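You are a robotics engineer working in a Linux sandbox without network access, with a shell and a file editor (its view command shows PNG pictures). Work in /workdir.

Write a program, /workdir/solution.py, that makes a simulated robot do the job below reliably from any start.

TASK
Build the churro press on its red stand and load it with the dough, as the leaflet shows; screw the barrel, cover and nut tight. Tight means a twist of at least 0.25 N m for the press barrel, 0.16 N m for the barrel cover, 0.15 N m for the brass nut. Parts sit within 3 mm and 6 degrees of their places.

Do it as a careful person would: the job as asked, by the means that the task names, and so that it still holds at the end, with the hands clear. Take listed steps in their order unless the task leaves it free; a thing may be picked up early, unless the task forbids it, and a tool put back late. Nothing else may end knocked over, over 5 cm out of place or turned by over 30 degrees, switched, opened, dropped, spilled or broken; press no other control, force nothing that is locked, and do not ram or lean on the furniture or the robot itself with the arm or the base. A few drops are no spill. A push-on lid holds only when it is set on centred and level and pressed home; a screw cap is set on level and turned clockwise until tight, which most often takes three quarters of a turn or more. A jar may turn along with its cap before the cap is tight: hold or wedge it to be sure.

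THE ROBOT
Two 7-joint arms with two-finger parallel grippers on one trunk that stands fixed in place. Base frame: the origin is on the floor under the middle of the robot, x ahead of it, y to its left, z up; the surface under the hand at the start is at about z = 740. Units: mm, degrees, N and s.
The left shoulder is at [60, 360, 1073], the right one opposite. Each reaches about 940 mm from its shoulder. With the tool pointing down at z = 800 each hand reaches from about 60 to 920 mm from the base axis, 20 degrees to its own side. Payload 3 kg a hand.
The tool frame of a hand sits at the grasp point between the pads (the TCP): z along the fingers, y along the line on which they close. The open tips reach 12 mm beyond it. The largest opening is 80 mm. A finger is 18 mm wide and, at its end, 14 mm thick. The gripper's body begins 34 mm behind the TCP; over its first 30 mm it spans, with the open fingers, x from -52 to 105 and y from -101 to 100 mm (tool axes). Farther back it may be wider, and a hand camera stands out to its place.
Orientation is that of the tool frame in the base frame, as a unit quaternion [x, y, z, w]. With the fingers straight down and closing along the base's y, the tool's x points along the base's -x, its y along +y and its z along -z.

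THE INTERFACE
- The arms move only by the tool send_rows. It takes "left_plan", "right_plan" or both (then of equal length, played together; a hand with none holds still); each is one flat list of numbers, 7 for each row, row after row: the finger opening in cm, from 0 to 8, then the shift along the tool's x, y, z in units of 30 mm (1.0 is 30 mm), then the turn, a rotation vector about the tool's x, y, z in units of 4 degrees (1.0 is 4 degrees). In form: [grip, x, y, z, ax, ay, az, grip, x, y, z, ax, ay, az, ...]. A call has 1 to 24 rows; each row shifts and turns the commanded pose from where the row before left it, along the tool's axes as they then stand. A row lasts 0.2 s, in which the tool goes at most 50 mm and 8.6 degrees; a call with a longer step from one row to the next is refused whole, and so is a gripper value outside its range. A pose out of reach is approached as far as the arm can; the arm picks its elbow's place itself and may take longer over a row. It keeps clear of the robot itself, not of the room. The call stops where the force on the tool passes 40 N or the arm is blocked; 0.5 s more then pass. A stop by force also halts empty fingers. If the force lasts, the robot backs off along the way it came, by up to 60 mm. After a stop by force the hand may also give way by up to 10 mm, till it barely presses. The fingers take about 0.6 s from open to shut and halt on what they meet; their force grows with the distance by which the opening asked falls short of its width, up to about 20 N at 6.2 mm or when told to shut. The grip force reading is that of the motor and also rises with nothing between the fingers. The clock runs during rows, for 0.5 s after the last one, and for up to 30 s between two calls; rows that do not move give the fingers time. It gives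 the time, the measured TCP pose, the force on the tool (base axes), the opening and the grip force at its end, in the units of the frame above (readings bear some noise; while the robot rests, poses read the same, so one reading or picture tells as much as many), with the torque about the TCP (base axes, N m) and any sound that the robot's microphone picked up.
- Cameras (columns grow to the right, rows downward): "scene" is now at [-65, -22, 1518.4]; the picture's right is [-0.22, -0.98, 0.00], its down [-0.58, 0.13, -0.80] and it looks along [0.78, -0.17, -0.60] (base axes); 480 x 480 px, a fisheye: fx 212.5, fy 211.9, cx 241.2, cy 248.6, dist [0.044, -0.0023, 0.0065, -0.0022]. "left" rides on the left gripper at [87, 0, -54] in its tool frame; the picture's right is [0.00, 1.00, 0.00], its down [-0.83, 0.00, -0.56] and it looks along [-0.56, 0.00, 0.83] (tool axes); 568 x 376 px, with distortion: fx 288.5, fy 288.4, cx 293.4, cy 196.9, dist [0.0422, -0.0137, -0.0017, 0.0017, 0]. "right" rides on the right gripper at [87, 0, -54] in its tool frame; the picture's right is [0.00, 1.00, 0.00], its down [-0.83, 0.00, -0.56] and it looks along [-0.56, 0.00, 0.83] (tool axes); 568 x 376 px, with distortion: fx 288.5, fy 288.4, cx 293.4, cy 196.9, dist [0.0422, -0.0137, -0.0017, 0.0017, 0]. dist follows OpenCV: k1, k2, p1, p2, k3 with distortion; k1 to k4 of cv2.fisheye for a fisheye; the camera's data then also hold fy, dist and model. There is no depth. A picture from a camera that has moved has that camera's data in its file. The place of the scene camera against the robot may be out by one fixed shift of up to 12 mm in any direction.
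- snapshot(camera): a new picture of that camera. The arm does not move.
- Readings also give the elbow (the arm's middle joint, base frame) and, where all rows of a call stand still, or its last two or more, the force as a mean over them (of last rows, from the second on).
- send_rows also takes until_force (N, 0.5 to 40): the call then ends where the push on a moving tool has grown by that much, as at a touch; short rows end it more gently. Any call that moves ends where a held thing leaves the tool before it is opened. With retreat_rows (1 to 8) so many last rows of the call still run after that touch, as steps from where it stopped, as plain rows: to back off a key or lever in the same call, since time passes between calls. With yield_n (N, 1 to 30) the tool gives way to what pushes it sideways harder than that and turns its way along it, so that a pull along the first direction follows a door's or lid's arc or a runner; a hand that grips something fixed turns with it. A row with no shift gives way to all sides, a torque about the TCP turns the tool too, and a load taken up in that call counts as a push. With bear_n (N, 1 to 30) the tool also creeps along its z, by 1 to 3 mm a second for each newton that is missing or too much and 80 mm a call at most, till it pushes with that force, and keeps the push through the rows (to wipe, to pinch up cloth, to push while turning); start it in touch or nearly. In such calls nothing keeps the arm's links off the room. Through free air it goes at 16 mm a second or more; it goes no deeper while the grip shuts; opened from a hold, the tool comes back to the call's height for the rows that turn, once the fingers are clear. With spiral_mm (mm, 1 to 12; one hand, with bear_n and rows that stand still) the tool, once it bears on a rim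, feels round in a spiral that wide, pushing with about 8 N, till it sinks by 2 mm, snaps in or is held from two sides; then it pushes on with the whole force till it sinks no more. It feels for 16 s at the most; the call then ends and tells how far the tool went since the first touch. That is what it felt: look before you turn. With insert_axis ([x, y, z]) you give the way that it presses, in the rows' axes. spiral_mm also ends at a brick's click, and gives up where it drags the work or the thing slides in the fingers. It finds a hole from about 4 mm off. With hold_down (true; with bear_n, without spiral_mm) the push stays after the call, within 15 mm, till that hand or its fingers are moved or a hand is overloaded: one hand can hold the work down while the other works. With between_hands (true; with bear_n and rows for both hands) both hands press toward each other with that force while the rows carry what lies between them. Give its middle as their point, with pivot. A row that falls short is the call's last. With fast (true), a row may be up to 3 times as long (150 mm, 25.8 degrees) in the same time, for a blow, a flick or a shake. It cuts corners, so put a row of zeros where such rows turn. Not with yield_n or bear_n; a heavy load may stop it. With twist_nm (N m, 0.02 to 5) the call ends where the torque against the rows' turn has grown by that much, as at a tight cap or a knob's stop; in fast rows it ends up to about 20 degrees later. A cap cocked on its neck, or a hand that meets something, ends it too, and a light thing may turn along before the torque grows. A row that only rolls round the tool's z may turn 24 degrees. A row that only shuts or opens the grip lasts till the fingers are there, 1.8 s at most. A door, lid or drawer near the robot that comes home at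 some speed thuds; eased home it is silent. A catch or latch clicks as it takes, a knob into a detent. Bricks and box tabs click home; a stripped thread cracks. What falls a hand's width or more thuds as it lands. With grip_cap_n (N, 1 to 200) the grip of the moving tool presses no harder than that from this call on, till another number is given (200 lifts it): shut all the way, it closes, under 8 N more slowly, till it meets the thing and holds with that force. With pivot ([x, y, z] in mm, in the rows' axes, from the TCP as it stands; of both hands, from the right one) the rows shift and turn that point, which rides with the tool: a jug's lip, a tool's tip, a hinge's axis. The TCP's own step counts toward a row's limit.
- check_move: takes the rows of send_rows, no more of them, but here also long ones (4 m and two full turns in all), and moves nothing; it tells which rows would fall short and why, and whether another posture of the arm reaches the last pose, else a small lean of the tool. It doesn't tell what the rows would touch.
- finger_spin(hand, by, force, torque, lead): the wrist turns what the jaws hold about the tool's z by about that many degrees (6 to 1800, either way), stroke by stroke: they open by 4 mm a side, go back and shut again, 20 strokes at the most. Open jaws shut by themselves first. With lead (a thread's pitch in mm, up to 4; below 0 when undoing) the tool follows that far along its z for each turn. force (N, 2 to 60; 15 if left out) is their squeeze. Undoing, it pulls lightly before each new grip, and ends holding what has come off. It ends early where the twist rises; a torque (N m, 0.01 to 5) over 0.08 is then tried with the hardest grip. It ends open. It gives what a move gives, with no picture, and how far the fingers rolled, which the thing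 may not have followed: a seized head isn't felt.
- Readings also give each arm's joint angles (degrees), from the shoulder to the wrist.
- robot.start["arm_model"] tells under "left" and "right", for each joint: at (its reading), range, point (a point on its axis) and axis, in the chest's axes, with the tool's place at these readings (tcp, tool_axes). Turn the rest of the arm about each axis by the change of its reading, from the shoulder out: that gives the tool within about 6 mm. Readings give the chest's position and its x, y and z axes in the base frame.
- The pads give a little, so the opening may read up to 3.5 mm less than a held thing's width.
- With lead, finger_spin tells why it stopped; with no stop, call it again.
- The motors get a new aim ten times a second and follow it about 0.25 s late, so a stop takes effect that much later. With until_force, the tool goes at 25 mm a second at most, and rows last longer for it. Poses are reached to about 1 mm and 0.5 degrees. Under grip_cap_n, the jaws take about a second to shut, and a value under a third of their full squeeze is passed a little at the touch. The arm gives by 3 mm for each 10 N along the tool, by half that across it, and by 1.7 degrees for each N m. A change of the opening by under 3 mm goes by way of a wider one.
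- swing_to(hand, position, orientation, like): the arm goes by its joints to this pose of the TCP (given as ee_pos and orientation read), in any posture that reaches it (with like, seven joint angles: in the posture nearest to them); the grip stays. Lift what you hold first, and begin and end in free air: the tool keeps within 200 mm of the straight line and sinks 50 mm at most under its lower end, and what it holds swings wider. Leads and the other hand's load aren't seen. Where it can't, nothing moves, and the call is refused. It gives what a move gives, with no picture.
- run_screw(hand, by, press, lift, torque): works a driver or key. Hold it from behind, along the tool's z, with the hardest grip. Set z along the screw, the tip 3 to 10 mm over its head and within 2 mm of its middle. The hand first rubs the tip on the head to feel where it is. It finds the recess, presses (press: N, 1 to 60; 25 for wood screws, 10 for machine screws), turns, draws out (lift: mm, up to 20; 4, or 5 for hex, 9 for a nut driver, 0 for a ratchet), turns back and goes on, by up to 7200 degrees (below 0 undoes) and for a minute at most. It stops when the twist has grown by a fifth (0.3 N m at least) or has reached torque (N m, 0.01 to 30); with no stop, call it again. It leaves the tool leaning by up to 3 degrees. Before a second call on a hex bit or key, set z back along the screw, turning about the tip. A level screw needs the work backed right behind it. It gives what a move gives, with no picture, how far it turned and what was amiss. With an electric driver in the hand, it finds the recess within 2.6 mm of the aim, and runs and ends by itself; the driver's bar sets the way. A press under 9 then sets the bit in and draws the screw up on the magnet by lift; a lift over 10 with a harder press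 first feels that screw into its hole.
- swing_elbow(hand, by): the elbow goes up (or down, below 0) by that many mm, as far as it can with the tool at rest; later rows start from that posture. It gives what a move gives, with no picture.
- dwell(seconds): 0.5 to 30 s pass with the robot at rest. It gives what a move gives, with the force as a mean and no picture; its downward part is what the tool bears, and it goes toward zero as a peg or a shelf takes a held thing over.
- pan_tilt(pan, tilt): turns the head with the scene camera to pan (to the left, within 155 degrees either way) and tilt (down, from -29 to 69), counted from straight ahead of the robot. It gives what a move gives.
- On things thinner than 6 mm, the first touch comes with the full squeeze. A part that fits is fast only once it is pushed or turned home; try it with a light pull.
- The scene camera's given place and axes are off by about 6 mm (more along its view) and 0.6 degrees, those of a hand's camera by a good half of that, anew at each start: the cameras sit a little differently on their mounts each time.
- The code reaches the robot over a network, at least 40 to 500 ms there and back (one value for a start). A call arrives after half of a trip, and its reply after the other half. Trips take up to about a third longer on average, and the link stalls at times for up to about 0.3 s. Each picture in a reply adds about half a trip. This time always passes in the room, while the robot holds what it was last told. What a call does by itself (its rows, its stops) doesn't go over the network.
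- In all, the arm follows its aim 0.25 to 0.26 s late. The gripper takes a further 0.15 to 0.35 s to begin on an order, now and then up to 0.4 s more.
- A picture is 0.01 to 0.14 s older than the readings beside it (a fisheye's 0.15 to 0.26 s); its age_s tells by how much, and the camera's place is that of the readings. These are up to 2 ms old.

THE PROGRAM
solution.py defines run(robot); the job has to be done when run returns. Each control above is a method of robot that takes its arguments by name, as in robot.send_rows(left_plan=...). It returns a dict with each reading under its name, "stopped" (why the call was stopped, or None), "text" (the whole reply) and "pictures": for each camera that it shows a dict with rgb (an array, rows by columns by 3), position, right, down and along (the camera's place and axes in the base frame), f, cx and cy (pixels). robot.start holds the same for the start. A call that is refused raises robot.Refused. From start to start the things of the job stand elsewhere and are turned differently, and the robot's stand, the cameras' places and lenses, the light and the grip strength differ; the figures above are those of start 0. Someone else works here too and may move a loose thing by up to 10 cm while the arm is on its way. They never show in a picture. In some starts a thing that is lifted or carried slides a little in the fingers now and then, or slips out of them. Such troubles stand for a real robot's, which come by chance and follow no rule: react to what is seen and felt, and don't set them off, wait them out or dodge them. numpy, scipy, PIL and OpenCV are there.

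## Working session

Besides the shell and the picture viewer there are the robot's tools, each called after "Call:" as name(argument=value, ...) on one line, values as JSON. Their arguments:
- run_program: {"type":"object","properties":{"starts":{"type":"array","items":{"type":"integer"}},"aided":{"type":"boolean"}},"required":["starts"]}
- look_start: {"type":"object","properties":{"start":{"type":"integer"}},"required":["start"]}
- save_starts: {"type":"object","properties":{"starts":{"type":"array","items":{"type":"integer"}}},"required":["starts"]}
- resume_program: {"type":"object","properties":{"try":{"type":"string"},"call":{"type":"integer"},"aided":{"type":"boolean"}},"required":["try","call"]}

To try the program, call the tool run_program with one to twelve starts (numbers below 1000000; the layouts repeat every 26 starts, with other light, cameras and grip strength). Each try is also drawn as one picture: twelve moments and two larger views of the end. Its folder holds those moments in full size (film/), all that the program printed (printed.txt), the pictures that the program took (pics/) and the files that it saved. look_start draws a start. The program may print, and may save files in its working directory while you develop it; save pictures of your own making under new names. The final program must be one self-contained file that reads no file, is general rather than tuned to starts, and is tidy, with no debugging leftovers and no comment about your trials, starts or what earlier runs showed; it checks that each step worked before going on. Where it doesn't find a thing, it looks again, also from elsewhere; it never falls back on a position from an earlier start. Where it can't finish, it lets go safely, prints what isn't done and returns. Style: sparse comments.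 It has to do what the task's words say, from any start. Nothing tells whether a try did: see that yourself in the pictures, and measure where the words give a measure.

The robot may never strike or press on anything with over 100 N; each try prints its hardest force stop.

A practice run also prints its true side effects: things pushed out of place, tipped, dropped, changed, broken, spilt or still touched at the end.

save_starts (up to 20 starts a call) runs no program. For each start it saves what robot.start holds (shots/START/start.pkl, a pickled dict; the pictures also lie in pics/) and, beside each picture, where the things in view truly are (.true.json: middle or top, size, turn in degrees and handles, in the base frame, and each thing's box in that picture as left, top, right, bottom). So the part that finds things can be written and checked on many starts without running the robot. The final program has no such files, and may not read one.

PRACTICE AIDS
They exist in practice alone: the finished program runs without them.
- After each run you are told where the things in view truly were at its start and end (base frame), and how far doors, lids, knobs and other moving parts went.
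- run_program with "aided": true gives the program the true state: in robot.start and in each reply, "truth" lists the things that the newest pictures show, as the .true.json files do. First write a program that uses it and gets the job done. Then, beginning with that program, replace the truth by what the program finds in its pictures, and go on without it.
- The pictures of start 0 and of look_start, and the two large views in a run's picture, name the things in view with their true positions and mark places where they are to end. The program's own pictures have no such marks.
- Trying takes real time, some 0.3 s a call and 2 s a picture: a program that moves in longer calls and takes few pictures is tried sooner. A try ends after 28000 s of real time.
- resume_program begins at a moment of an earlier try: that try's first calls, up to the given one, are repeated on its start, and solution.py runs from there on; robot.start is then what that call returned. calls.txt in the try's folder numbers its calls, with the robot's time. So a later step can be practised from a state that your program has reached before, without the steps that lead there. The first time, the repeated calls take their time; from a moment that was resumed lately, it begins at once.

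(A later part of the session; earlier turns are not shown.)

```bash
cd /workdir && cat src/a_base.py src/b_shapes.py src/d_motion.py
```

```text
"""Builds the churro press on its stand, following the ten steps of the leaflet."""
from collections import namedtuple
from functools import cache, cached_property
from itertools import product

import cv2
import numpy as np
from scipy import ndimage
from scipy.sparse.csgraph import dijkstra
from scipy.spatial import cKDTree
from scipy.spatial.transform import Rotation

TABLE = 740.0
UP = np.array([0.0, 0.0, 1.0])


class Trouble(Exception):
    """A step did not go as planned."""


def vec(*values):
    return np.hstack(values).astype(float)


def norm(v):
    return np.linalg.norm(v, axis=-1)


def unit(v):
    return v / (norm(v)[..., None] + 1e-12)


def wrap(angle, period=360.0):
    return (angle + period / 2) % period - period / 2


def turn(rotvec):
    return Rotation.from_rotvec(rotvec, degrees=True).as_matrix()


def rotvec(matrix):
    return Rotation.from_matrix(matrix).as_rotvec(degrees=True)


def about_z(angle):
    c, s = np.cos(np.radians(angle)), np.sin(np.radians(angle))
    return np.array([[c, -s, 0], [s, c, 0], [0, 0, 1]])


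def about_y(angle):
    c, s = np.cos(np.radians(angle)), np.sin(np.radians(angle))
    return np.array([[c, 0, s], [0, 1, 0], [-s, 0, c]])


def bearing(v):
    return float(np.degrees(np.arctan2(v[1], v[0])))


class Frame(namedtuple('Frame', 'pos rot')):
    def points(self, local):
        return local @ self.rot.T + self.pos

    def local(self, points):
        return (points - self.pos) @ self.rot

    def then(self, other):
        return Frame(self.points(other.pos), self.rot @ other.rot)

    def inverse(self):
        return Frame(-self.pos @ self.rot, self.rot.T)

    @property
    def yaw(self):
        return bearing(self.rot[:, 0])

    @property
    def lean(self):
        return float(np.degrees(np.arccos(np.clip(self.rot[2, 2], -1, 1))))


class Pose(namedtuple('Pose', 'pos yaw tilt', defaults=[0.0])):
    """A tool pose whose fingers close level. Yaw is not wrapped; a positive tilt raises the camera."""

    @property
    def frame(self):
        return Frame(self.pos, about_z(self.yaw) @ about_y(self.tilt + 180))

    def at(self, z):
        return self._replace(pos=vec(self.pos[:2], z))

    def shifted(self, shift):
        return self._replace(pos=self.pos + shift)

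    def raised(self, dz):
        return self.at(self.pos[2] + dz)

    def near(self, other, shift, angle):
        return norm(self.pos - other.pos) < shift and np.hypot(self.yaw - other.yaw, self.tilt - other.tilt) < angle

    def towards(self, other, t):
        return Pose(*(a + (b - a) * t for a, b in zip(self, other)))



# ---------------------------------------------------------------- the shapes of things

RED, ORANGE, BRASS, GREY, BROWN, CREAM, SHINY, HAND, NOTHING = range(9)


def segment(a, b, step):
    count = max(1, int(round(norm(b - a) / step)))
    return a + (np.arange(count)[:, None] + 0.5) / count * (b - a), np.tile((b - a) / norm(b - a), (count, 1))


def stacked(rows):
    return tuple(np.concatenate(column) for column in zip(*rows))


class Solid(namedtuple('Solid', 'colour middle half round bore bevel')):
    """An upright box, cylinder or tube with rounded edges."""

    def distance(self, points):
        q = np.abs(points - self.middle)
        if self.round:
            radial = norm(q[..., :2])
            across = np.maximum(radial - self.half[0], self.bore - radial) if self.bore else radial - self.half[0]
            q = np.stack([across, q[..., 2] - self.half[2]], -1)
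        else:
            q = q - self.half
        return norm(np.maximum(q, 0)) + np.minimum(q.max(-1), 0)

    def entry(self, eye, rays):
        """Where each ray from the eye first meets the solid, as a multiple of the ray."""
        eye = eye - self.middle
        rays = np.where(np.abs(rays) < 1e-9, 1e-9, rays).T
        ends = (-self.half - eye)[:, None] / rays, (self.half - eye)[:, None] / rays
        first, last = np.minimum(*ends).max(0), np.maximum(*ends).min(0)
        if self.round:
            flat = rays[0] ** 2 + rays[1] ** 2
            nearest = -(eye[:2] @ rays[:2]) / flat
            miss = eye[:2] @ eye[:2] / flat - nearest ** 2
            outer, inner = (np.sqrt(np.maximum(r ** 2 / flat - miss, 0)) for r in (self.half[0], self.bore))
            first, last = np.maximum(first, nearest - outer), np.minimum(last, nearest + outer)
            first = np.where(np.abs(first - nearest) < inner, nearest + inner, first)
        return np.where((first < last) & (last > 0), first, np.inf)

    @property
    def corners(self):
        return self.half * [[1, 1, 0], [-1, 1, 0], [-1, -1, 0], [1, -1, 0]]

    def outline(self, step, radius=None):
        """Points round the cross-section, and the directions along it."""
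        if not self.round:
            return stacked(segment(a, b, step) for a, b in zip(self.corners, np.roll(self.corners, -1, 0)))
        radius = radius or self.half[0]
        angle = np.linspace(0, 2 * np.pi, max(8, int(2 * np.pi * radius / step)), endpoint=False)
        cos, sin = np.cos(angle), np.sin(angle)
        return radius * np.c_[cos, sin, 0 * cos], np.c_[-sin, cos, 0 * cos]

    def rims(self, step):
        """Points on the level edges, the directions along them, and the corners that rounding takes off."""
        loops = [(*self.outline(step), 1)] + ([(*self.outline(step, self.bore), 0)] if self.bore else [])
        return stacked((points + self.middle + self.half * UP * end, along,
                        outer * self.bevel * (np.cross(along, UP) + UP * end))
                       for points, along, outer in loops for end in (1, -1))

    def flanks(self, eye, step):
        feet, bevel = self.corners, self.bevel
        if self.round:
            toward = (eye - self.middle) * [1, 1, 0]
            reach = max(norm(toward), self.half[0])
            spread = np.degrees(np.arccos(self.half[0] / reach))
            feet, bevel = [about_z(side * spread) @ toward * self.half[0] / reach for side in (1, -1)], 0
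        points, along = segment(self.middle - self.half * UP, self.middle + self.half * UP, step)
        return stacked((points + foot, along, 0 * points + bevel * np.sign(foot)) for foot in feet)

    def skin(self, step):
        rise = self.half * UP
        wall = self.outline(step)[0] + segment(-rise, rise, step)[0][:, None]
        if self.round:
            radii = segment(vec(self.bore, 0, 0), self.half * [1, 0, 0], step)[0][:, 0]
            face = np.vstack([self.outline(step, radius)[0] for radius in radii])
        else:
            x, y = (segment(-self.half * axis, self.half * axis, step)[0] for axis in np.eye(3)[:2])
            face = (x + y[:, None]).reshape(-1, 3)
        return np.vstack([wall.reshape(-1, 3), face + rise, face - rise]) + self.middle


def tube(colour, width, low, high, bore=0.0, x=0.0, bevel=0.5):
    return Solid(colour, vec(x, 0, (low + high) / 2), vec(width, width, high - low) / 2, True, bore / 2, bevel)


def block(colour, *ranges, bevel=0.5):
    return Solid(colour, np.mean(ranges, 1), np.abs(np.diff(ranges)[:, 0]) / 2, False, 0.0, bevel)


class Shape:
    """Solids that make up one thing. Its frame lies in the middle of its underside; `period` is the
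    turn after which it looks the same, 0 for a round thing."""

    def __init__(self, name, solids, period=0):
        self.name, self.solids, self.period = name, solids, period
        self.colour = min(s.colour for s in solids)
        self.height = max(s.middle[2] + s.half[2] for s in solids)
        self.radius = max(norm(s.middle[:2]) + (s.half[0] if s.round else norm(s.half[:2])) for s in solids)
        self.size = np.hypot(self.radius, self.height / 2)
        self.step = float(np.clip(self.size / 16, 2, 12))

    @cached_property
    def rims(self):
        return stacked(s.rims(self.step) for s in self.solids)

    @cached_property
    def skin(self):
        skin = np.vstack([s.skin(self.step * 1.6) for s in self.solids])
        return skin[self.distance(skin) > -0.1]

    @cached_property
    def cloud(self):
        return np.vstack([self.skin, self.rims[0][::2]])

    def distance(self, points):
        return np.min([s.distance(points) for s in self.solids], 0)


# mm a turn; N m that count as tight; N m that end a stroke; degrees a row; mm of the arm's flex that push it on
Thread = namedtuple('Thread', 'pitch twist stop speed push')


class Part(Shape):
    """A thing to mount. It is gripped with the fingertips `tips` above its underside, is set on
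    `seat` above the table, and then drops or is screwed down by `sink`."""

    def __init__(self, name, solids, tips, seat, sink=0.0, period=0, thread=None):
        super().__init__(name, solids, period)
        self.tips, self.seat, self.sink, self.thread = tips, seat, sink, thread


class Body(namedtuple('Body', 'shape frame')):
    @property
    def middle(self):
        return self.frame.points(UP * self.shape.height / 2)

    @property
    def cloud(self):
        return self.frame.points(self.shape.cloud)

    def moved(self, motion):
        return Body(self.shape, motion.then(self.frame))

    def shifted(self, shift):
        return Body(self.shape, Frame(self.frame.pos + shift, self.frame.rot))

    def distance(self, points):
        return self.shape.distance(self.frame.local(points))

    def edges(self, eye):
        flanks = [s.flanks(self.frame.local(eye), self.shape.step) for s in self.shape.solids]
        points, along, corners = stacked([self.shape.rims] + flanks)
        return self.frame.points(points), along @ self.frame.rot.T, corners @ self.frame.rot.T


def cast(bodies, eye, rays):
    """For each ray, how far it gets, the body that it meets and the colour there."""
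    depth, owner, colour = np.full(len(rays), np.inf), np.full(len(rays), -1), np.full(len(rays), NOTHING)
    units = rays / norm(rays)[:, None]
    for number, body in enumerate(bodies):
        offset = body.middle - eye
        near = np.flatnonzero(offset @ offset - (units @ offset) ** 2 < body.shape.size ** 2)
        for solid in body.shape.solids if len(near) else []:
            entry = solid.entry(body.frame.local(eye), rays[near] @ body.frame.rot)
            first = entry < depth[near]
            depth[near[first]], owner[near[first]], colour[near[first]] = entry[first], number, solid.colour
    return depth, owner, colour


STAND = Shape('stand', [block(RED, (-80, 80), (-60, 60), (0, 16), bevel=3)] + [
    tube(SHINY, *size, x=x) for x in (-50, 50) for size in ((18, 16, 46), (8, 46, 63))], 180)
COLLAR = Part('nozzle collar', [
    block(GREY, (-62, -28), (-11, 11), (0, 12)), block(GREY, (28, 62), (-11, 11), (0, 12)),
    tube(GREY, 60, 0, 12, 46), tube(GREY, 47.5, 1, 26, 37.5), tube(GREY, 40, 0, 22, 24),
    tube(SHINY, 9.6, 11.9, 12.1, x=-50, bevel=0), tube(SHINY, 9.6, 11.9, 12.1, x=50, bevel=0)],
    tips=13.5, seat=46, period=180)
NOZZLE = Part('star nozzle', [tube(BRASS, 36, 0, 14, bevel=1)], tips=5.5, seat=68)
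RING = Part('sealing ring', [tube(ORANGE, 59, 0, 6, 49.5)], tips=1.5, seat=58)
BARREL = Part('press barrel', [tube(SHINY, 58, 0, 107, 50), tube(RED, 62, 107, 114, 51)],
              tips=77, seat=70, sink=6, thread=Thread(2.0, 0.25, 0.33, 7.5, 2.5))
DOUGH = Part('dough', [tube(CREAM, 43, 0, 58, bevel=4)], tips=45, seat=135, sink=53)
PLUNGER = Part('plunger', [tube(GREY, 47, 0, 12), tube(SHINY, 10, 12, 107), tube(SHINY, 8.5, 107, 120),
                           tube(SHINY, 6, 120, 135.5)], tips=104, seat=140)
COVER = Part('barrel cover', [tube(SHINY, 47, 0, 8, 11.5), tube(RED, 60, 8, 24, 11.5, bevel=1.5)],
             tips=10, seat=175, sink=6, thread=Thread(2.0, 0.16, 0.25, 7.5, 2.5))
HANDLE = Part('handle', [block(BROWN, (-60, 60), (-12, 12), (0, 14), bevel=1),
                         block(BROWN, (-4.3, 4.3), (-4.3, 4.3), (13.9, 14.1), bevel=0)],
              tips=2, seat=248, period=180)
NUT = Part('brass nut', [tube(BRASS, 14, 0, 4), tube(BRASS, 25.2, 4, 18, bevel=1)],
           tips=3.5, seat=267.8, sink=5.8, thread=Thread(1.0, 0.15, 0.17, 18, 3.5))
STEPS = [COLLAR, NOZZLE, RING, BARREL, DOUGH, PLUNGER, COVER, HANDLE, NUT]

BOARD = Shape('dough board', [block(GREY, (-55, 55), (-50, 50), (0, 12))], 180)
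LEAFLET = Shape('leaflet', [block(GREY, (0, 130), (-220, 220), (0, 300))], 360)
BACK_SHELF = Shape('back of the counter', [block(GREY, (945, 1000), (-720, 720), (TABLE, TABLE + 135))])
LEAFLET_FOOT = Shape('leaflet', [block(GREY, (0, 40), (-210, 210), (0, 1)),
                                 block(SHINY, (40, 60), (-230, 230), (0, 1))], 360)


@cache
def fingers(opening):
    ranges = [((-9.5, 9.5), (-1, 15), (2, 12)), ((-9.5, 9.5), (-2, 19), (-10, 2)),
              ((-10, 10), (0, 29), (-22, -10)), ((-11, 11), (2, 40), (-34, -22))]
    return [block(HAND, x, side * (opening / 2 + np.array(y)), z) for x, y, z in ranges for side in (1, -1)]


PALM = [block(HAND, (-21, 21), (-104, 104), (-52, -34)), block(HAND, (-33, 33), (-104, 104), (-150, -52)),
        block(HAND, (-53, -30), (-20, 20), (-85, -44)), block(HAND, (30, 80), (-18, 18), (-102, -70)),
        block(HAND, (76, 113), (-24, 24), (-86, -48)), tube(HAND, 100, -270, -105)]

# ---------------------------------------------------------------- the arms

LINK_RADIUS = 68.0


def span(load):
    """How wide a body in the tool's frame is between the pads."""
    x, y, z = load.cloud.T
    return 2 * np.abs(y[(np.abs(x) < 10) & (np.abs(z) < 12.5)]).max(initial=0)


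def line(start, *goals, speed=20.0, spin=7.5):
    """Poses from the start through the goals, easing in and out of each leg."""
    poses = []
    for last, goal in zip((start, *goals), goals):
        count = max(norm(goal.pos - last.pos) / speed, np.hypot(goal.yaw - last.yaw, goal.tilt - last.tilt) / spin)
        steps = np.array([0.6, *[1] * int(np.ceil(count - 1)), 0.4, 0] if count > 1 else [1])
        poses += [last.towards(goal, t) for t in np.cumsum(steps) / steps.sum()]
    return poses


def roll(start, goal, spin):
    """Poses that turn the tool about the vertical; one that points straight down may do so fast."""
    upright = abs(start.tilt) + abs(goal.tilt) < 0.01 and norm(goal.pos[:2] - start.pos[:2]) < 0.01
    return line(start, goal, spin=spin if upright else min(spin, 8))


class Link:
    """Passes calls to the robot and keeps its latest readings."""

    def __init__(self, robot):
        self.robot = robot
        self.now = robot.start

    def __call__(self, control, **arguments):
        try:
            reply = getattr(self.robot, control)(**arguments)
        except self.robot.Refused as refusal:
            raise Trouble(f'{control} was refused: {refusal}') from None
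        if 'left_ee_pos' in reply:
            self.now = reply
        return reply


class Kinematics:
    def __init__(self, start, name):
        model = start['arm_model'][name]
        self.side = 1 if name == 'left' else -1
        self.zero, self.limits = np.array(model['at']), np.array(model['range'])
        self.points = np.array(model['point']) + start['chest position']
        self.axes = np.array(model['axis']) / norm(model['axis'])[:, None]
        self.tool = Frame(np.array(model['tcp']) + start['chest position'], np.array(model['tool_axes']).T)
        self.shoulder = self.points[0]

    def forward(self, joints):
        """For each posture, the tool's place and axes, and a point on every joint with its axis."""
        angles = np.radians(joints - self.zero)[..., None, None]
        cross = np.cross(np.eye(3), self.axes[:, None])
        turns = np.eye(3) + np.sin(angles) * cross + (1 - np.cos(angles)) * (cross @ cross)
        for i in range(1, 7):
            turns[:, i] = turns[:, i - 1] @ turns[:, i]
        links = np.diff([*self.points, self.tool.pos], axis=0)
        chain = self.shoulder + np.cumsum(np.einsum('nkij,kj->nki', turns, links), 1)
        points = np.concatenate([np.tile(self.shoulder, (len(joints), 1, 1)), chain[:, :-1]], 1)
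        return chain[:, -1], turns[:, -1] @ self.tool.rot, points, np.einsum('nkij,kj->nki', turns, self.axes)

    def heading(self, pos):
        return bearing(pos - self.shoulder)

    def solve(self, poses):
        """Joint angles near the usual posture, and whether they reach each pose."""
        pos = np.array([p.pos for p in poses])
        rot = np.array([p.frame.rot for p in poses])
        heading = np.array([self.heading(p.pos) for p in poses])
        seed = np.tile([0.0, 15, 0, 110, 0, 55, 0], (len(poses), 1))
        seed[:, 0] = -self.side * heading * 0.7
        seed[:, 2] = -self.side * heading * 0.3
        seed[:, 6] = self.side * (np.array([p.yaw for p in poses]) - heading)
        low, high = self.limits.T + [[6], [-6]]
        low[3] = 36
        joints = np.clip(seed, low, high)
        for pull in [0.02] * 10 + [0.0] * 8:
            at, axes_at, points, axes = self.forward(joints)
            error = np.hstack([(pos - at) / 4, np.degrees(np.cross(axes_at, rot, axis=1).sum(2)) / 2])
            jac = np.concatenate([np.radians(np.cross(axes, at[:, None] - points)) / 4, axes], 2)
            step = np.linalg.solve(jac @ jac.transpose(0, 2, 1) + (pull + 0.003) * np.eye(7),
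                                   jac @ error[..., None] + pull * (seed - joints)[..., None])[..., 0]
            step *= np.minimum(1, 25 / (np.abs(step).max(1, keepdims=True) + 1e-9))
            joints = np.clip(joints + step, low, high)
        same_winding = np.abs(joints[:, 6] - seed[:, 6]) < 110
        return joints, (norm(error) < 0.3) & same_winding

    def strain(self, joints, tilts):
        """How awkward each posture is, about 0 in the middle of the ranges. A tilted tool needs a bent wrist."""
        bend = joints[:, 5] - np.interp(np.abs(tilts), (0, 25), (-33, 8))
        room = np.minimum(joints - self.limits[:, 0], self.limits[:, 1] - joints)
        room[:, 3] = np.minimum(room[:, 3] + 10, joints[:, 3] - 22)
        room[:, 5] = np.minimum(room[:, 5], bend + 5)
        cost = (np.maximum(0, 1 - room / 40) ** 2).sum(1) * 2 + (joints[:, 4] / 200) ** 2
        return np.where(bend > 8, cost, np.inf)

    def limbs(self, joints):
        """For each posture, points along the middle of the links. The forearm bulges on its inner side."""
        pos, rot, points, axes = self.forward(joints)
        chain = np.concatenate([points[:, [2, 3, 5]], (pos - 207 * rot[:, :, 2])[:, None]], 1)
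        forearm = [points[:, 5:6] + self.side * (back * axes[:, 4:5] - inward * axes[:, 5:6])
                   for back, inward in ((0, 65), (55, 65), (110, 60), (165, 45), (220, 20), (280, 0))]
        return np.concatenate([chain[:, :-1] * (1 - t) + chain[:, 1:] * t for t in np.linspace(0, 1, 7)] + forearm, 1)

    def cloud(self, joints, tool, opening):
        directions = unit(np.moveaxis(np.mgrid[-1:2, -1:2, -1:2], 0, -1).reshape(-1, 3))
        links = self.limbs(joints[None])[0][:, None] + LINK_RADIUS * directions
        return np.vstack([links.reshape(-1, 3), tool.points(Shape('hand', PALM + fingers(opening)).cloud)])


class Arm:
    def __init__(self, link, name):
        self.link, self.name = link, name
        self.kin = Kinematics(link.robot.start, name)
        self.side = self.kin.side
        self.rest = Pose(vec(450, self.side * 520, 1100), 0.0)
        self.rest_cloud = self.kin.cloud(self.kin.solve([self.rest])[0][0], self.rest.frame, 80)
        self.load = None
        self.busy = False
        self.jaws = min(self.opening, 80.0)
        self.sync()

    def read(self, key):
        return np.array(self.link.now[f'{self.name}_{key}'], float)

    @property
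    def frame(self):
        return Frame(self.read('ee_pos'), Rotation.from_quat(self.read('orientation')).as_matrix())

    @property
    def pose(self):
        pos, rot = self.frame
        wound = self.kin.heading(pos) + self.side * self.read('joint angles')[6]
        yaw = wound + wrap(bearing(rot[:, 1]) - 90 - wound)
        return Pose(pos, yaw, float(np.degrees(np.arctan2(rot[2, 0], -rot[2, 2]))))

    @property
    def opening(self):
        return float(self.read('opening'))

    @property
    def held(self):
        return self.load.moved(self.frame)

    @property
    def dropped(self):
        return self.load is not None and self.opening < max(3, span(self.load) - 14)

    @property
    def cloud(self):
        return self.kin.cloud(self.read('joint angles'), self.frame, self.opening)

    def sync(self):
        self.aim, self.aim_frame = self.pose, self.frame

    def call(self, control, **arguments):
        """Carries out a move and returns why it stopped, if it did."""
        try:
            reply = self.link(control, **arguments)
        except Trouble:
            self.sync()
            raise
        stop = reply['stopped'] or next((words for words in ('out of reach', 'leant on') if words in reply['text']), None)
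        if stop or 'bear_n' in arguments:
            self.sync()
        if self.dropped:
            raise Trouble(f'the {self.load.shape.name} slipped out of the fingers')
        return stop

    def send(self, steps, **options):
        """Plays one row for each step, a pose or a finger opening, and returns why it stopped, if it did."""
        for first in range(0, len(steps), 24):
            rows = []
            for step in steps[first:first + 24]:
                if isinstance(step, Pose):
                    change = self.aim_frame.inverse().then(step.frame)
                    rows += [self.jaws / 10, *change.pos / 30, *rotvec(change.rot) / 4]
                    self.aim, self.aim_frame = step, step.frame
                else:
                    self.jaws = float(np.clip(step, 0, 80))
                    rows += [self.jaws / 10, 0, 0, 0, 0, 0, 0]
            stop = self.call('send_rows', **{f'{self.name}_plan': [float(v) for v in rows]}, **options)
            if stop:
                return stop
        return None

    def play(self, steps):
        stop = self.send(steps)
        if stop:
            raise Trouble(f'the {self.name} arm was held up: {stop}')

    def move(self, *goals, speed=20.0):
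        self.play(line(self.aim, *goals, speed=speed))

    def open(self, opening):
        for _ in range(3):
            self.send([opening])
            if self.opening > self.jaws - 3:
                return
        raise Trouble(f'the {self.name} hand does not open')

    def arrive(self):
        """Takes up the aimed pose afresh in the planned posture, by swings too small to stray."""
        goal = self.aim
        wanted = self.kin.solve([goal])[0][0]
        for _ in range(5):
            joints = self.read('joint angles')
            drift = np.abs(wanted - joints).max()
            if drift < 10 and self.pose.near(goal, 1.0, 0.6):
                return
            stop = self.call('swing_to', hand=self.name, position=goal.pos.tolist(),
                             orientation=Rotation.from_matrix(goal.frame.rot).as_quat().tolist(),
                             like=(joints + (wanted - joints) * min(1, 20 / drift)).tolist())
            if stop:
                raise Trouble(f'the {self.name} arm was held up: {stop}')
            self.aim, self.aim_frame = goal, goal.frame
            if drift < 20:
                return

    def settle(self, goal):
        """Goes to a goal close by, correcting by the measured pose."""
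        self.move(goal)
        if norm(self.pose.pos[:2] - goal.pos[:2]) > 1:
            self.aim = goal._replace(pos=0.7 * self.pose.pos + 0.3 * goal.pos)
            self.aim_frame = self.aim.frame
            self.move(goal)

    def feel(self, goal, force, slowest=4.5):
        """Nears the goal slowly and tells whether it met something. One stop alone may be noise."""
        last = None
        while True:
            left = [norm(goal.pos - self.aim.pos) + 1e-6]
            while left[-1] > 0:
                left.append(max(0, left[-1] - np.clip(left[-1] / 7, slowest, 4.5 if last is None else 3)))
            if not self.send([goal.towards(self.aim, rest / left[0]) for rest in left[1:]], until_force=force):
                return False
            if last is not None and norm(self.aim.pos - last) < 1:
                return True
            last, slowest = self.aim.pos, min(slowest, 2)

    def bear_down(self, poses, force, **options):
        self.send(poses, bear_n=force, insert_axis=(-self.aim.frame.rot[2]).tolist(), **options)

    def wiggle(self):
        """Circles under a light push, for the load to slip off a rim."""
        centre = self.aim.raised(-1.2)
        offsets = [about_z(45 * turns) @ [min(3, 0.6 + turns / 7), 0, 0] for turns in range(21)]
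        self.play([centre, *map(centre.shifted, offsets), centre, centre.raised(1.2)])
```

```bash
cd /workdir && cat lg.py sv.py dev.py devhooks.py ed.py build.sh; ls runs | tail -30; ls runs/046_start97 | head -20
```

```text
import sys,re
f=sys.argv[1]; a,b=int(sys.argv[2]),int(sys.argv[3]); mode=sys.argv[4] if len(sys.argv)>4 else ''
for i,l in enumerate(open(f'runs/{f}/log.txt').read().split('\n')[a-1:b],a):
    l=re.sub(r' +',' ',l).strip().replace('[ ','[').replace(' ]',']').replace('send_ ','')
    if 'TRUTH' in l: l=re.sub(r'(board|nut) d\[[^;]*(74\d|750)\.\][^;]*;','',l); l=re.sub(r'd\[[^\]]*\] dy\S+ ','',l) if 'd' not in mode else l
    l=re.sub(r'STOP stopped in row (\d+) \(\w+ hand\):? (the )?',r'STOP\1 ',l).replace('force on the tool changed by as much as was asked','touch')
    l=re.sub(r'M\[\S+ \S+ (\S+)\]',r'M\1',l) if 'm' not in mode else l
    if 'q' in mode and (re.match(r'#\d+ t\S+ [lr][12] ',l) and 'STOP' not in l and '=' not in l or l.startswith(('photo','< track','> track','> look','> travel','> shut','> in_hand','> approach','> twist','> close_on','> confirm'))): continue
    print(l[:int(sys.argv[5]) if len(sys.argv)>5 else 170])
from dev import *
run=sys.argv[1]; S=loadshots(run); ims=[]
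for n in sys.argv[2:]:
    raw=n.endswith('r'); s=S[int(n.rstrip('r'))]; v,sc=shotview(s)
    im=draw(v,[] if raw else [b for b in sc.bodies.values() if b.shape is not LEAFLET],k=1.3); cv2.putText(im,n,(5,20),0,0.7,(0,0,255),2); ims.append(im)
if len(ims)%2 and len(ims)>1: ims.append(ims[0]*0)
cv2.imwrite('/workdir/view.png',np.vstack([np.hstack(ims[i:i+2]) for i in range(0,len(ims),2)]))
import json,glob,pickle,sys,os,time
SRC=''.join(open(f).read() for f in sorted(glob.glob('/workdir/'+os.environ.get('SRC','src')+'/[a-c]_*.py')) if 'motion' not in f)
exec(compile(SRC,'SRC','exec'))
np.set_printoptions(precision=2, suppress=True, linewidth=200)
SH=dict(stand=STAND,collar=COLLAR,nozzle=NOZZLE,ring=RING,barrel=BARREL,roll=DOUGH,plunger=PLUNGER,cover=COVER,handle=HANDLE,nut=NUT,board=BOARD)
def tbody(t):
    sh=SH.get(t['name'].split()[-1])
    if sh is None: return None
    R=about_z(t['yaw'])
    if t['tilt']>3: R=about_z(t['yaw'])@about_y(t['tilt'])
    c=np.array(t['centre'],float)
    H={STAND:64,NUT:19}.get(sh,sh.height)
    pos=c-R[:,2]*H/2
    if t['tilt']<=1:
        for z in (740,752):
            if abs(pos[2]-z)<1: pos[2]=z
    return Body(sh,Frame(pos,R))
def loadrun(d):
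    L=json.load(open(d+'/log.json'))
    fs=sorted(f for f in glob.glob(d+'/pics/*.png') if 'scene' not in f and '/000_' not in f)
    for l,f in zip(L,fs):
        p=json.load(open(f[:-4]+'.json')); p['rgb']=cv2.imread(f)[:,:,::-1].copy(); l['pic']=p; l['file']=f
        l['tool']=Frame(np.array(l['pos']),np.array(l['rot']))
    return L
RUNS=sorted(glob.glob('/workdir/runs/019_*')+glob.glob('/workdir/runs/020_*'))
def views_of(L):
    cams={'left':Camera(),'right':Camera()}
    V=[]
    for l in L:
        v=View(cams[l['arm']],l['pic'],l['tool'],l['w']); v.l=l; V.append(v)
    return cams,V
def truths(L):
    T={}
    for l in L:
        for t in l['truth']: T[t['name'].split()[-1]]=t
    return T
def draw(v,bodies,k=2,others=(),only=None,hand=False):
    im=cv2.resize(v.l['pic']['rgb'][:,:,::-1],None,fx=k,fy=k,interpolation=cv2.INTER_CUBIC)
    for b in (only or bodies):
        c=v.contour([b],[o for o in bodies if o is not b]+list(others))
        for p,i,o in zip(c.pixels,c.inner,c.outer):
            cv2.circle(im,tuple(np.round(((p+0.5)*k-0.5)*16).astype(int)),int(9*max(1,k/3)),(0,255,0) if i!=o and i<SHINY else (255,255,0),-1,cv2.LINE_AA,4)
    if hand:
        for p in v.project(v.hand.frame.points(v.hand.shape.rims[0])): cv2.circle(im,tuple(np.round(p*k).astype(int)),1,(255,0,255),-1)
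    return im
def crop(v,b,bodies,size=300,pad=1.15):
    P=v.project(b.cloud); c=(P.min(0)+P.max(0))/2; h=max((P.max(0)-P.min(0)).max()/2*pad,12); k=size/2/h
    M=np.array([[k,0,size/2-c[0]*k],[0,k,size/2-c[1]*k]])
    im=cv2.warpAffine(v.l['pic']['rgb'][:,:,::-1],M,(size,size),flags=cv2.INTER_CUBIC)
    ct=v.contour([b],[o for o in bodies if o.shape is not b.shape])
    for p,i,o in zip(ct.pixels,ct.inner,ct.outer):
        cv2.circle(im,tuple(np.round((M@[*p,1])*16).astype(int)),11,(0,255,0) if i!=o and i<SHINY else (255,255,0),-1,cv2.LINE_AA,4)
    return im
MOUNT=Frame(vec(87,0,-54),Rotation.from_matrix(np.array([[0,1,0],[-0.83,0,-0.56],[-0.56,0,0.83]]).T).as_matrix())
def loadpic(f,w=80):
    p=json.load(open(f[:-4]+'.json')); p['rgb']=cv2.imread(f)[:,:,::-1].copy()
    eye=Frame(np.array(p['position']),Rotation.from_matrix(np.array([p['right'],p['down'],p['along']]).T).as_matrix())
    return dict(pic=p,file=f,tool=eye.then(MOUNT.inverse()),w=w,arm='left' if 'left' in f else 'right')
ALL={s.name:s for s in [*SH.values(),LEAFLET]}
def loadshots(run):
    d='/workdir/runs/'+run; S=pickle.load(open(d+'/shots.pkl','rb'))
    fs=sorted((f for f in glob.glob(d+'/pics/*.png') if 'scene' not in f and '/000_' not in f),key=lambda f:int(os.path.basename(f).split('_')[0]))
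    for s,f in zip(S,fs): s['file']=f
    return {s['n']:s for s in S}
def shotview(s):
    f=s['file']; p=json.load(open(f[:-4]+'.json')); p['rgb']=cv2.imread(f)[:,:,::-1].copy()
    cam=Camera(); cam.table=s['table']; cam.error=s['error']; v=View(cam,p,Frame(*s['tool']),s['w']); v.l=dict(pic=p)
    sc=Scene(); sc.bodies={ALL[k]:Body(ALL[k],Frame(*f)) for k,f in s['bodies'].items()}; sc.mounted=[ALL[k] for k in s['mounted']]
    return v,sc


# ---- development hooks
import functools, json, pickle, time, traceback
np.set_printoptions(precision=1, suppress=True, linewidth=220)
_LOG = open('log.txt', 'w')
_S = dict(depth=0, n=0, truth={}, job=None, shots=[], pics=0)
_SH = dict(stand=STAND, collar=COLLAR, nozzle=NOZZLE, ring=RING, barrel=BARREL, roll=DOUGH, plunger=PLUNGER, cover=COVER, handle=HANDLE, nut=NUT, board=BOARD)


def _log(*a):
    print(' ' * _S['depth'] + ' '.join(str(x) for x in a), file=_LOG, flush=True)


def _fmt(x):
    if isinstance(x, Shape): return x.name
    if isinstance(x, Arm): return x.name
    if isinstance(x, Pose): return '(%s y%.1f t%.1f)' % (x.pos, x.yaw, x.tilt)
    if isinstance(x, Move): return 'Move(%.1f %s %s o%.0f %s)' % (x.cost, x.arm.name, _fmt(x.pose), x.opening or 0, _fmt(x.end_yaw))
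    if isinstance(x, Body): return '<%s %s y%.0f l%.1f>' % (x.shape.name, x.middle, x.frame.yaw, x.frame.lean)
    if isinstance(x, float): return '%.3g' % x
    if isinstance(x, (list, tuple)): return '[' + ' '.join(map(_fmt, x)) + ']'
    if isinstance(x, View) or callable(x): return ''
    return str(x)


_call = Link.__call__


def _logged_call(self, control, **kw):
    _S['n'] += 1
    try:
        r = _call(self, control, **kw)
    except Trouble as e:
        _log('#%d REFUSED' % _S['n'], control, e); raise
    if control == 'snapshot':
        _S['seen'] = r.get('truth') or []
        return r
    job = _S['job']
    names = [k[:-5] for k in kw if k.endswith('_plan')] or ([kw['hand']] if 'hand' in kw else ['left', 'right'])
    known = ('chest', 'head', 'elbow', 'joint', 'time', 'ee_pos', 'orientation', 'force', 'torque', 'opening', 'stopped in', 'stops so', 'truth')
    extra = [l for l in r['text'].split('\n') if l and not any(k in l.split(':')[0] for k in known)]
    s = '#%d t%.1f %s' % (_S['n'], r['time'], control[:5])
    for a in job.arms:
        if a.name in names:
            m = a.read('wrist_torque')
            s += ' %s%s %s F%s M[%.2f %.2f %.2f] w%.1f' % (a.name[0], len(kw.get(a.name + '_plan', [])) // 7 or '', _fmt(a.pose), a.read('force'), *m, a.opening)
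    _log(s, *['%s=%s' % (k, _fmt(v)) for k, v in kw.items() if not k.endswith('_plan') and k not in ('insert_axis', 'hand', 'position', 'orientation', 'like')], *(['j', job.arms[kw['hand'] == 'right'].read('joint angles').round()] if 'like' in kw else []), *[e[:200] for e in extra], ('STOP ' + r['stopped'][:110]) if r['stopped'] else '')
    return r


Link.__call__ = _logged_call


def _trace(cls, name):
    f = getattr(cls, name)

    @functools.wraps(f)
    def g(self, *a, **k):
        _log('>', name, *map(_fmt, a), *['%s=%s' % (x, _fmt(y)) for x, y in k.items()])
        _S['depth'] += 1
        try:
            r = f(self, *a, **k)
        except Trouble as e:
            _S['depth'] -= 1; _log('!', name, e); raise
        _S['depth'] -= 1
        if r is not None and not isinstance(r, list): _log('<', name, _fmt(r))
        return r
    setattr(cls, name, g)


for _n, _f in list(vars(Job).items()):
    if callable(_f) and not _n.startswith('_') and _n not in ('photograph', 'park', 'persist', 'work', 'at_press', 'turning_pose', 'watch_load'):
        _trace(Job, _n)
for _n in ('find', 'confirm', 'track', 'track_press', 'find_on_press', 'handle_on_press', 'calibrate', 'shifted_load'):
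    if hasattr(Scene, _n): _trace(Scene, _n)
_trace(Arm, 'wiggle')
_photo = Job.photograph


def _pack(scene):
    return {s.name: (b.frame.pos, b.frame.rot) for s, b in scene.bodies.items()}


def _compare(job, things):
    out = []
    for t in things:
        sh = _SH.get(t['name'].split()[-1])
        if sh in job.scene.bodies:
            b = job.scene.bodies[sh]
            d = b.middle - t['centre']
            dy = wrap(b.frame.yaw - t['yaw'], 180) if sh.period else 0
            if norm(d) > 1.6 or abs(dy) > 1.5 or t['tilt'] > 1 or sh in job.scene.mounted[-1:]:
                out.append('%s d%s dy%.0f T%s y%.0f t%.0f;' % (t['name'].split()[-1], d, dy, np.array(t['centre']), t['yaw'], t['tilt']))
    if out: _log('TRUTH', *out)


def _logged_photo(self, arm):
    load, arm.load = arm.load, None
    try: v = _photo(self, arm)
    finally: arm.load = load
    if load: self.scene.bodies[load.shape] = arm.held
    _S['shots'].append(dict(n=_S['n'], arm=arm.name, tool=tuple(arm.frame), w=arm.opening, error=v.camera.error, table=v.camera.table,
                            bodies=_pack(self.scene), mounted=[p.name for p in self.scene.mounted], truth=_S['seen'], held=arm.load and arm.load.shape.name))
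    _log('photo #%d' % _S['n'], arm.name, 'j', arm.read('joint angles').round())
    if load: self.watch_load(arm, v)
    return v


Job.photograph = _logged_photo


def _after(cls, name):
    f = getattr(cls, name)

    def g(self, *a, **k):
        try:
            return f(self, *a, **k)
        finally:
            _compare(_S['job'], _S.get('seen', []))
    setattr(cls, name, g)


for _n in ('look', 'check', 'get_bearings', 'inspect', 'survey'):
    _after(Job, _n)
_init = Job.__init__


def _logged_init(self, robot):
    _S['job'] = self
    _init(self, robot)


Job.__init__ = _logged_init
_run = run


def run(robot):
    try:
        _run(robot)
    except Exception:
        _log(traceback.format_exc()); print(traceback.format_exc()[-700:])
    finally:
        pickle.dump(_S['shots'], open('shots.pkl', 'wb'))
        print('t=%.0f calls=%d cpu=%.0f' % (_S['job'].link.now['time'], _S['n'], time.process_time()))
def sub(f,a,b):
    s=open(f).read(); assert s.count(a)==1,(f,a,s.count(a)); open(f,'w').write(s.replace(a,b))
def cut(f,a,b,new):
    s=open(f).read(); assert s.count(a)==1,(f,a,s.count(a)); i=s.index(a); j=s.index(b,i) if b else len(s); open(f,'w').write(s[:i]+new+s[j:])
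A,B,C,D,E,F=['/workdir/src/'+n for n in ('a_base.py','b_shapes.py','c_vision.py','d_motion.py','e_plan.py','f_task.py')]
#!/bin/sh
cd /workdir; cat src/[a-f]_*.py > solution.py
[ "$1" = final ] || cat devhooks.py >> solution.py
python -c "import ast;ast.parse(open('/workdir/solution.py').read())"; wc -l solution.py
039_start14
040_start14
041_start14
042_start14
043_start14
044_start14
045_start14
045_start25
045_start5
045_start54
045_start56
045_start60
045_start62
045_start64
045_start66
045_start68
045_start70
045_start8
046_start78
046_start79
046_start81
046_start84
046_start85
046_start87
046_start89
046_start91
046_start93
046_start95
046_start97
046_start98
calls.txt
film
film.png
log.txt
pics
printed.txt
shots.pkl
solution.py
```

```bash
cd /workdir && cat runs/046_start97/printed.txt; grep -n -i "slipped" runs/046_start97/log.txt | head
```

```text
nozzle collar: the nozzle collar has shifted in the fingers
press barrel: tight at 0.41 N m
barrel cover: the barrel cover slipped out of the fingers
barrel cover: the fingers closed on 9 mm instead of on the barrel cover
barrel cover: the fingers closed on 9 mm instead of on the barrel cover
barrel cover: the fingers closed on 10 mm instead of on the barrel cover
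barrel cover: the fingers closed on 9 mm instead of on the barrel cover
barrel cover: the fingers closed on 10 mm instead of on the barrel cover
barrel cover: the fingers closed on 9 mm instead of on the barrel cover
barrel cover: the fingers closed on 9 mm instead of on the barrel cover
gave up on this step: barrel cover. Not done: barrel cover, handle, brass nut
t=790 calls=349 cpu=96
521:  ! take the barrel cover slipped out of the fingers
522: ! mount the barrel cover slipped out of the fingers
523:! step the barrel cover slipped out of the fingers
```

```bash
cd /workdir && python lg.py 046_start97 495 600 d 220
```

```text
> check left plunger
photo #199 left j [17. -10. 11. 131. 2. 59. -133.]
> track_press
< track_press True
> confirm plunger []
< confirm True
TRUTH roll d[-2.4 -2.2 -0.] dy0 T[488. 128. 851.] y-30 t0; plunger d[-0.4 -0.2 -0.3] dy0 T[486. 126. 948.] y-153 t0;
> step barrel cover
> mount barrel cover
> take barrel cover
> approach barrel cover
> travel left ([560.2 -57.3 800.] y-120.0 t50.0)
#200 t449.7 l18 ([558.6 -55.4 801.6] y-119.9 t50.0) F[-0.1 -0.1 0.9] M0.01 w80.1
#201 t451.4 swing l ([560.5 -57.6 800.4] y-119.7 t50.0) F[0.2 -0.1 -0.2] M0.03 w80.1 j [55. 52. -5. 84. -44. 73. -44.]
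> look left barrel cover
photo #202 left j [55. 52. -5. 84. -44. 73. -44.]
> track barrel cover
< track True
TRUTH roll d[-2.4 -2.2 -0.] dy0 T[488. 128. 851.] y-30 t0; plunger d[-0.4 -0.2 -0.3] dy0 T[486. 126. 948.] y-153 t0; cover d[-1. -1.5 -0.] dy0 T[560. -58. 752.] y-125 t0;
< approach Move(2.4 left ([559. -59.5 765.] y-120.0 t50.0) o80 None)
> close_on Move(2.4 left ([559. -59.5 765.] y-120.0 t50.0) o80 None) <barrel cover [559. -59.5 752.] y-4 l0.0>
#203 t455.4 l1 ([559.2 -59. 800.2] y-119.8 t50.1) F[0.3 -0.1 -0.2] M0.01 w80.1
#204 t457.8 l8 ([559. -58.7 765.6] y-119.7 t50.1) F[0.7 0.3 0.3] M0.01 w80.1 until_force=7
> shut left <barrel cover [559. -59.5 752.] y-4 l0.0>
#205 t459.8 l1 ([558.9 -58.4 765.6] y-120.1 t50.1) F[-0.3 -0.6 -0.9] M-0.01 w59.3
#206 t461.9 l5 ([559.7 -58.7 801.8] y-120.0 t50.0) F[0.1 -0.2 -0.5] M0.01 w0.0 STOP5 held thing left the tool; the commanded pose is now the measured one
! take the barrel cover slipped out of the fingers
! mount the barrel cover slipped out of the fingers
! step the barrel cover slipped out of the fingers
> recover barrel cover
> free_hands
> let_go left 13 842
#207 t463.4 l1 ([559.6 -58.6 801.7] y-120.0 t50.0) F[-0.5 -0.1 0.4] M-0.01 w12.6
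#208 t465.1 l5 ([560.1 -58.4 843.1] y-120.0 t50.0) F[-0.1 -0.3 0.8] M-0.02 w12.6
> inspect barrel cover
> photographs left [([485.6 125.8 1080.5] y71.2 t0.0) ([485.6 125.8 1080.5] y-28.8 t0.0) ([485.6 125.8 1080.5] y-128.8 t0.0)]
> travel left ([485.6 125.8 1080.5] y71.2 t0.0)
#209 t470.9 l24 ([512.5 62.4 1056.7] y4.8 t17.5) F[-0.3 -0.3 0.5] M0.00 w80.3
#210 t473.9 l11 ([486.2 125.3 1079.8] y71.4 t-0.2) F[-0.2 0.4 0.1] M0.00 w80.3
#211 t475.5 swing l ([485.9 126. 1080.] y71.4 t-0.1) F[0.4 0.4 -0.1] M-0.01 w80.3 j [22. -11. 6. 129. 1. 62. 99.]
photo #212 left j [22. -11. 6. 129. 1. 62. 99.]
> travel left ([485.6 125.8 1080.5] y-28.8 t0.0)
#213 t480.0 l16 ([485.3 125.3 1080.2] y-28.7 t0.0) F[0.1 -0.7 -0.7] M-0.03 w80.3
photo #214 left j [29. -11. -0. 130. 0. 61. 0.]
> travel left ([485.6 125.8 1080.5] y-128.8 t0.0)
#215 t484.5 l16 ([485.1 126.4 1080.6] y-128.7 t0.1) F[-0.2 -0.2 0.3] M-0.01 w80.3
#216 t485.9 swing l ([485.9 126. 1080.6] y-128.6 t0.1) F[-0.4 0.7 0.4] M-0.04 w80.3 j [21. -11. 7. 129. 1. 62. -101.]
photo #217 left j [21. -11. 7. 129. 1. 62. -101.]
> track_press
< track_press True
> find_on_press barrel cover []
< inspect True
TRUTH roll d[-2.2 -1.9 -0.] dy0 T[488. 128. 851.] y-30 t0; cover d[-74.2 185.1 169.] dy0 T[560. -59. 752.] y-126 t0;
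> step barrel cover
> tighten barrel cover
> screw barrel cover 1.8e+03
> grip_to_turn barrel cover 30
> clear_press
> let_go left 93.3 1.06e+03
#218 t491.3 l1 ([485.9 125.9 1080.7] y-128.6 t0.1) F[0.4 0.3 -0.1] M0.00 w80.3
#219 t492.5 l2 ([484.8 125.2 1085.] y-128.6 t0.1) F[0.4 -0.2 -0.5] M-0.02 w80.3
> travel left ([485.8 126.1 1045.5] y110.0 t50.0)
#220 t498.2 l24 ([486.1 126.5 1056.8] y42.0 t35.6) F[0.8 -0.3 0.2] M-0.02 w73.0
#221 t501.2 l11 ([485.6 125.7 1045.3] y110.0 t50.0) F[-0.6 0.3 -0.3] M0.00 w73.0
#222 t502.7 swing l ([485.5 125.8 1045.6] y109.9 t49.9) F[0.3 -0.5 0.] M-0.01 w73.0 j [27. -17. -4. 149. 77. 34. 71.]
> look left stand
photo #223 left j [27. -17. -4. 149. 77. 34. 71.]
> track_press
< track_press True
TRUTH roll d[-2.2 -1.6 -0.] dy0 T[488. 128. 851.] y-30 t0; cover d[-74.2 185.4 169.] dy0 T[560. -59. 752.] y-126 t0;
> close_on Move(2.4 left ([485.8 126.4 936.5] y110.0 t50.0) o73 -160) <barrel cover [485.8 126.4 921.] y14 l0.0>
#224 t504.3 l1 ([485.8 127.1 1045.7] y109.9 t49.9) F[-0.1 0.1 -0.3] M0.00 w73.0
#225 t509.9 l24 ([486.6 125.7 938.2] y110.0 t50.1) F[-0.2 -0.3 0.1] M-0.03 w73.0 until_force=7
#226 t510.9 l1 ([485.6 125.4 937.5] y109.9 t50.0) F[0.9 -0.2 -0.3] M0.01 w73.0 until_force=7
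> shut left <barrel cover [485.8 126.4 921.] y14 l0.0>
#227 t512.7 l1 ([485.7 125.4 937.5] y110.0 t50.1) F[-0.2 0.7 0.] M-0.01 w9.0
! shut the fingers closed on 9 mm instead of on the barrel cover
! close_on the fingers closed on 9 mm instead of on the barrel cover
! grip_to_turn the fingers closed on 9 mm instead of on the barrel cover
! screw the fingers closed on 9 mm instead of on the barrel cover
! tighten the fingers closed on 9 mm instead of on the barrel cover
! step the fingers closed on 9 mm instead of on the barrel cover
> recover barrel cover
> free_hands
> let_go left 22 1.06e+03
#228 t514.2 l1 ([485.7 125.5 937.4] y109.9 t49.9) F[-0.5 0.7 -0.2] M0.01 w22.3
#229 t516.6 l8 ([484.5 124.7 1057.] y109.9 t49.9) F[0.3 0. -0.3] M0.00 w22.3
> inspect barrel cover
> photographs left [([485.8 126.4 1080.5] y71.3 t0.0) ([485.8 126.4 1080.5] y-28.7 t0.0) ([485.8 126.4 1080.5] y-128.7 t0.0)]
> travel left ([485.8 126.4 1080.5] y71.3 t0.0)
#230 t519.6 l11 ([486.6 126.3 1081.6] y71.4 t0.2) F[0.9 -0.2 0.] M0.04 w80.0
#231 t520.6 swing l ([485.7 126. 1080.9] y71.4 t0.2) F[0.4 0.1 -0.4] M-0.01 w80.0 j [18. -11. 10. 130. 2. 62. 98.]
photo #232 left j [18. -11. 10. 130. 2. 62. 98.]
> travel left ([485.8 126.4 1080.5] y-28.7 t0.0)
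#233 t525.1 l16 ([486.8 126.1 1079.9] y-28.8 t0.1) F[-0.5 0.2 0.] M-0.01 w80.0
#234 t526.3 swing l ([485.7 126.4 1080.4] y-28.7 t0.0) F[0.2 0.4 0.6] M-0.01 w80.0 j [20. -11. 8. 130. 2. 61. -1.]
photo #235 left j [20. -11. 8. 130. 2. 61. -1.]
> travel left ([485.8 126.4 1080.5] y-128.7 t0.0)
#236 t530.8 l16 ([485.8 126.2 1081.1] y-128.9 t0.2) F[0.1 0. 0.7] M0.00 w80.0
photo #237 left j [28. -11. 1. 129. -0. 62. -100.]
> track_press
< track_press True
> find_on_press barrel cover []
< inspect True
TRUTH roll d[-2. -1.5 -0.] dy0 T[488. 128. 851.] y-30 t0; cover d[-74. 185.5 169.] dy0 T[560. -59. 752.] y-126 t0;
> step barrel cover
```

```bash
cd /workdir && export OMP_NUM_THREADS=1 OPENBLAS_NUM_THREADS=1 && python sv.py 046_start97 212r 214r 217r 223
```

```text
(no output)
```

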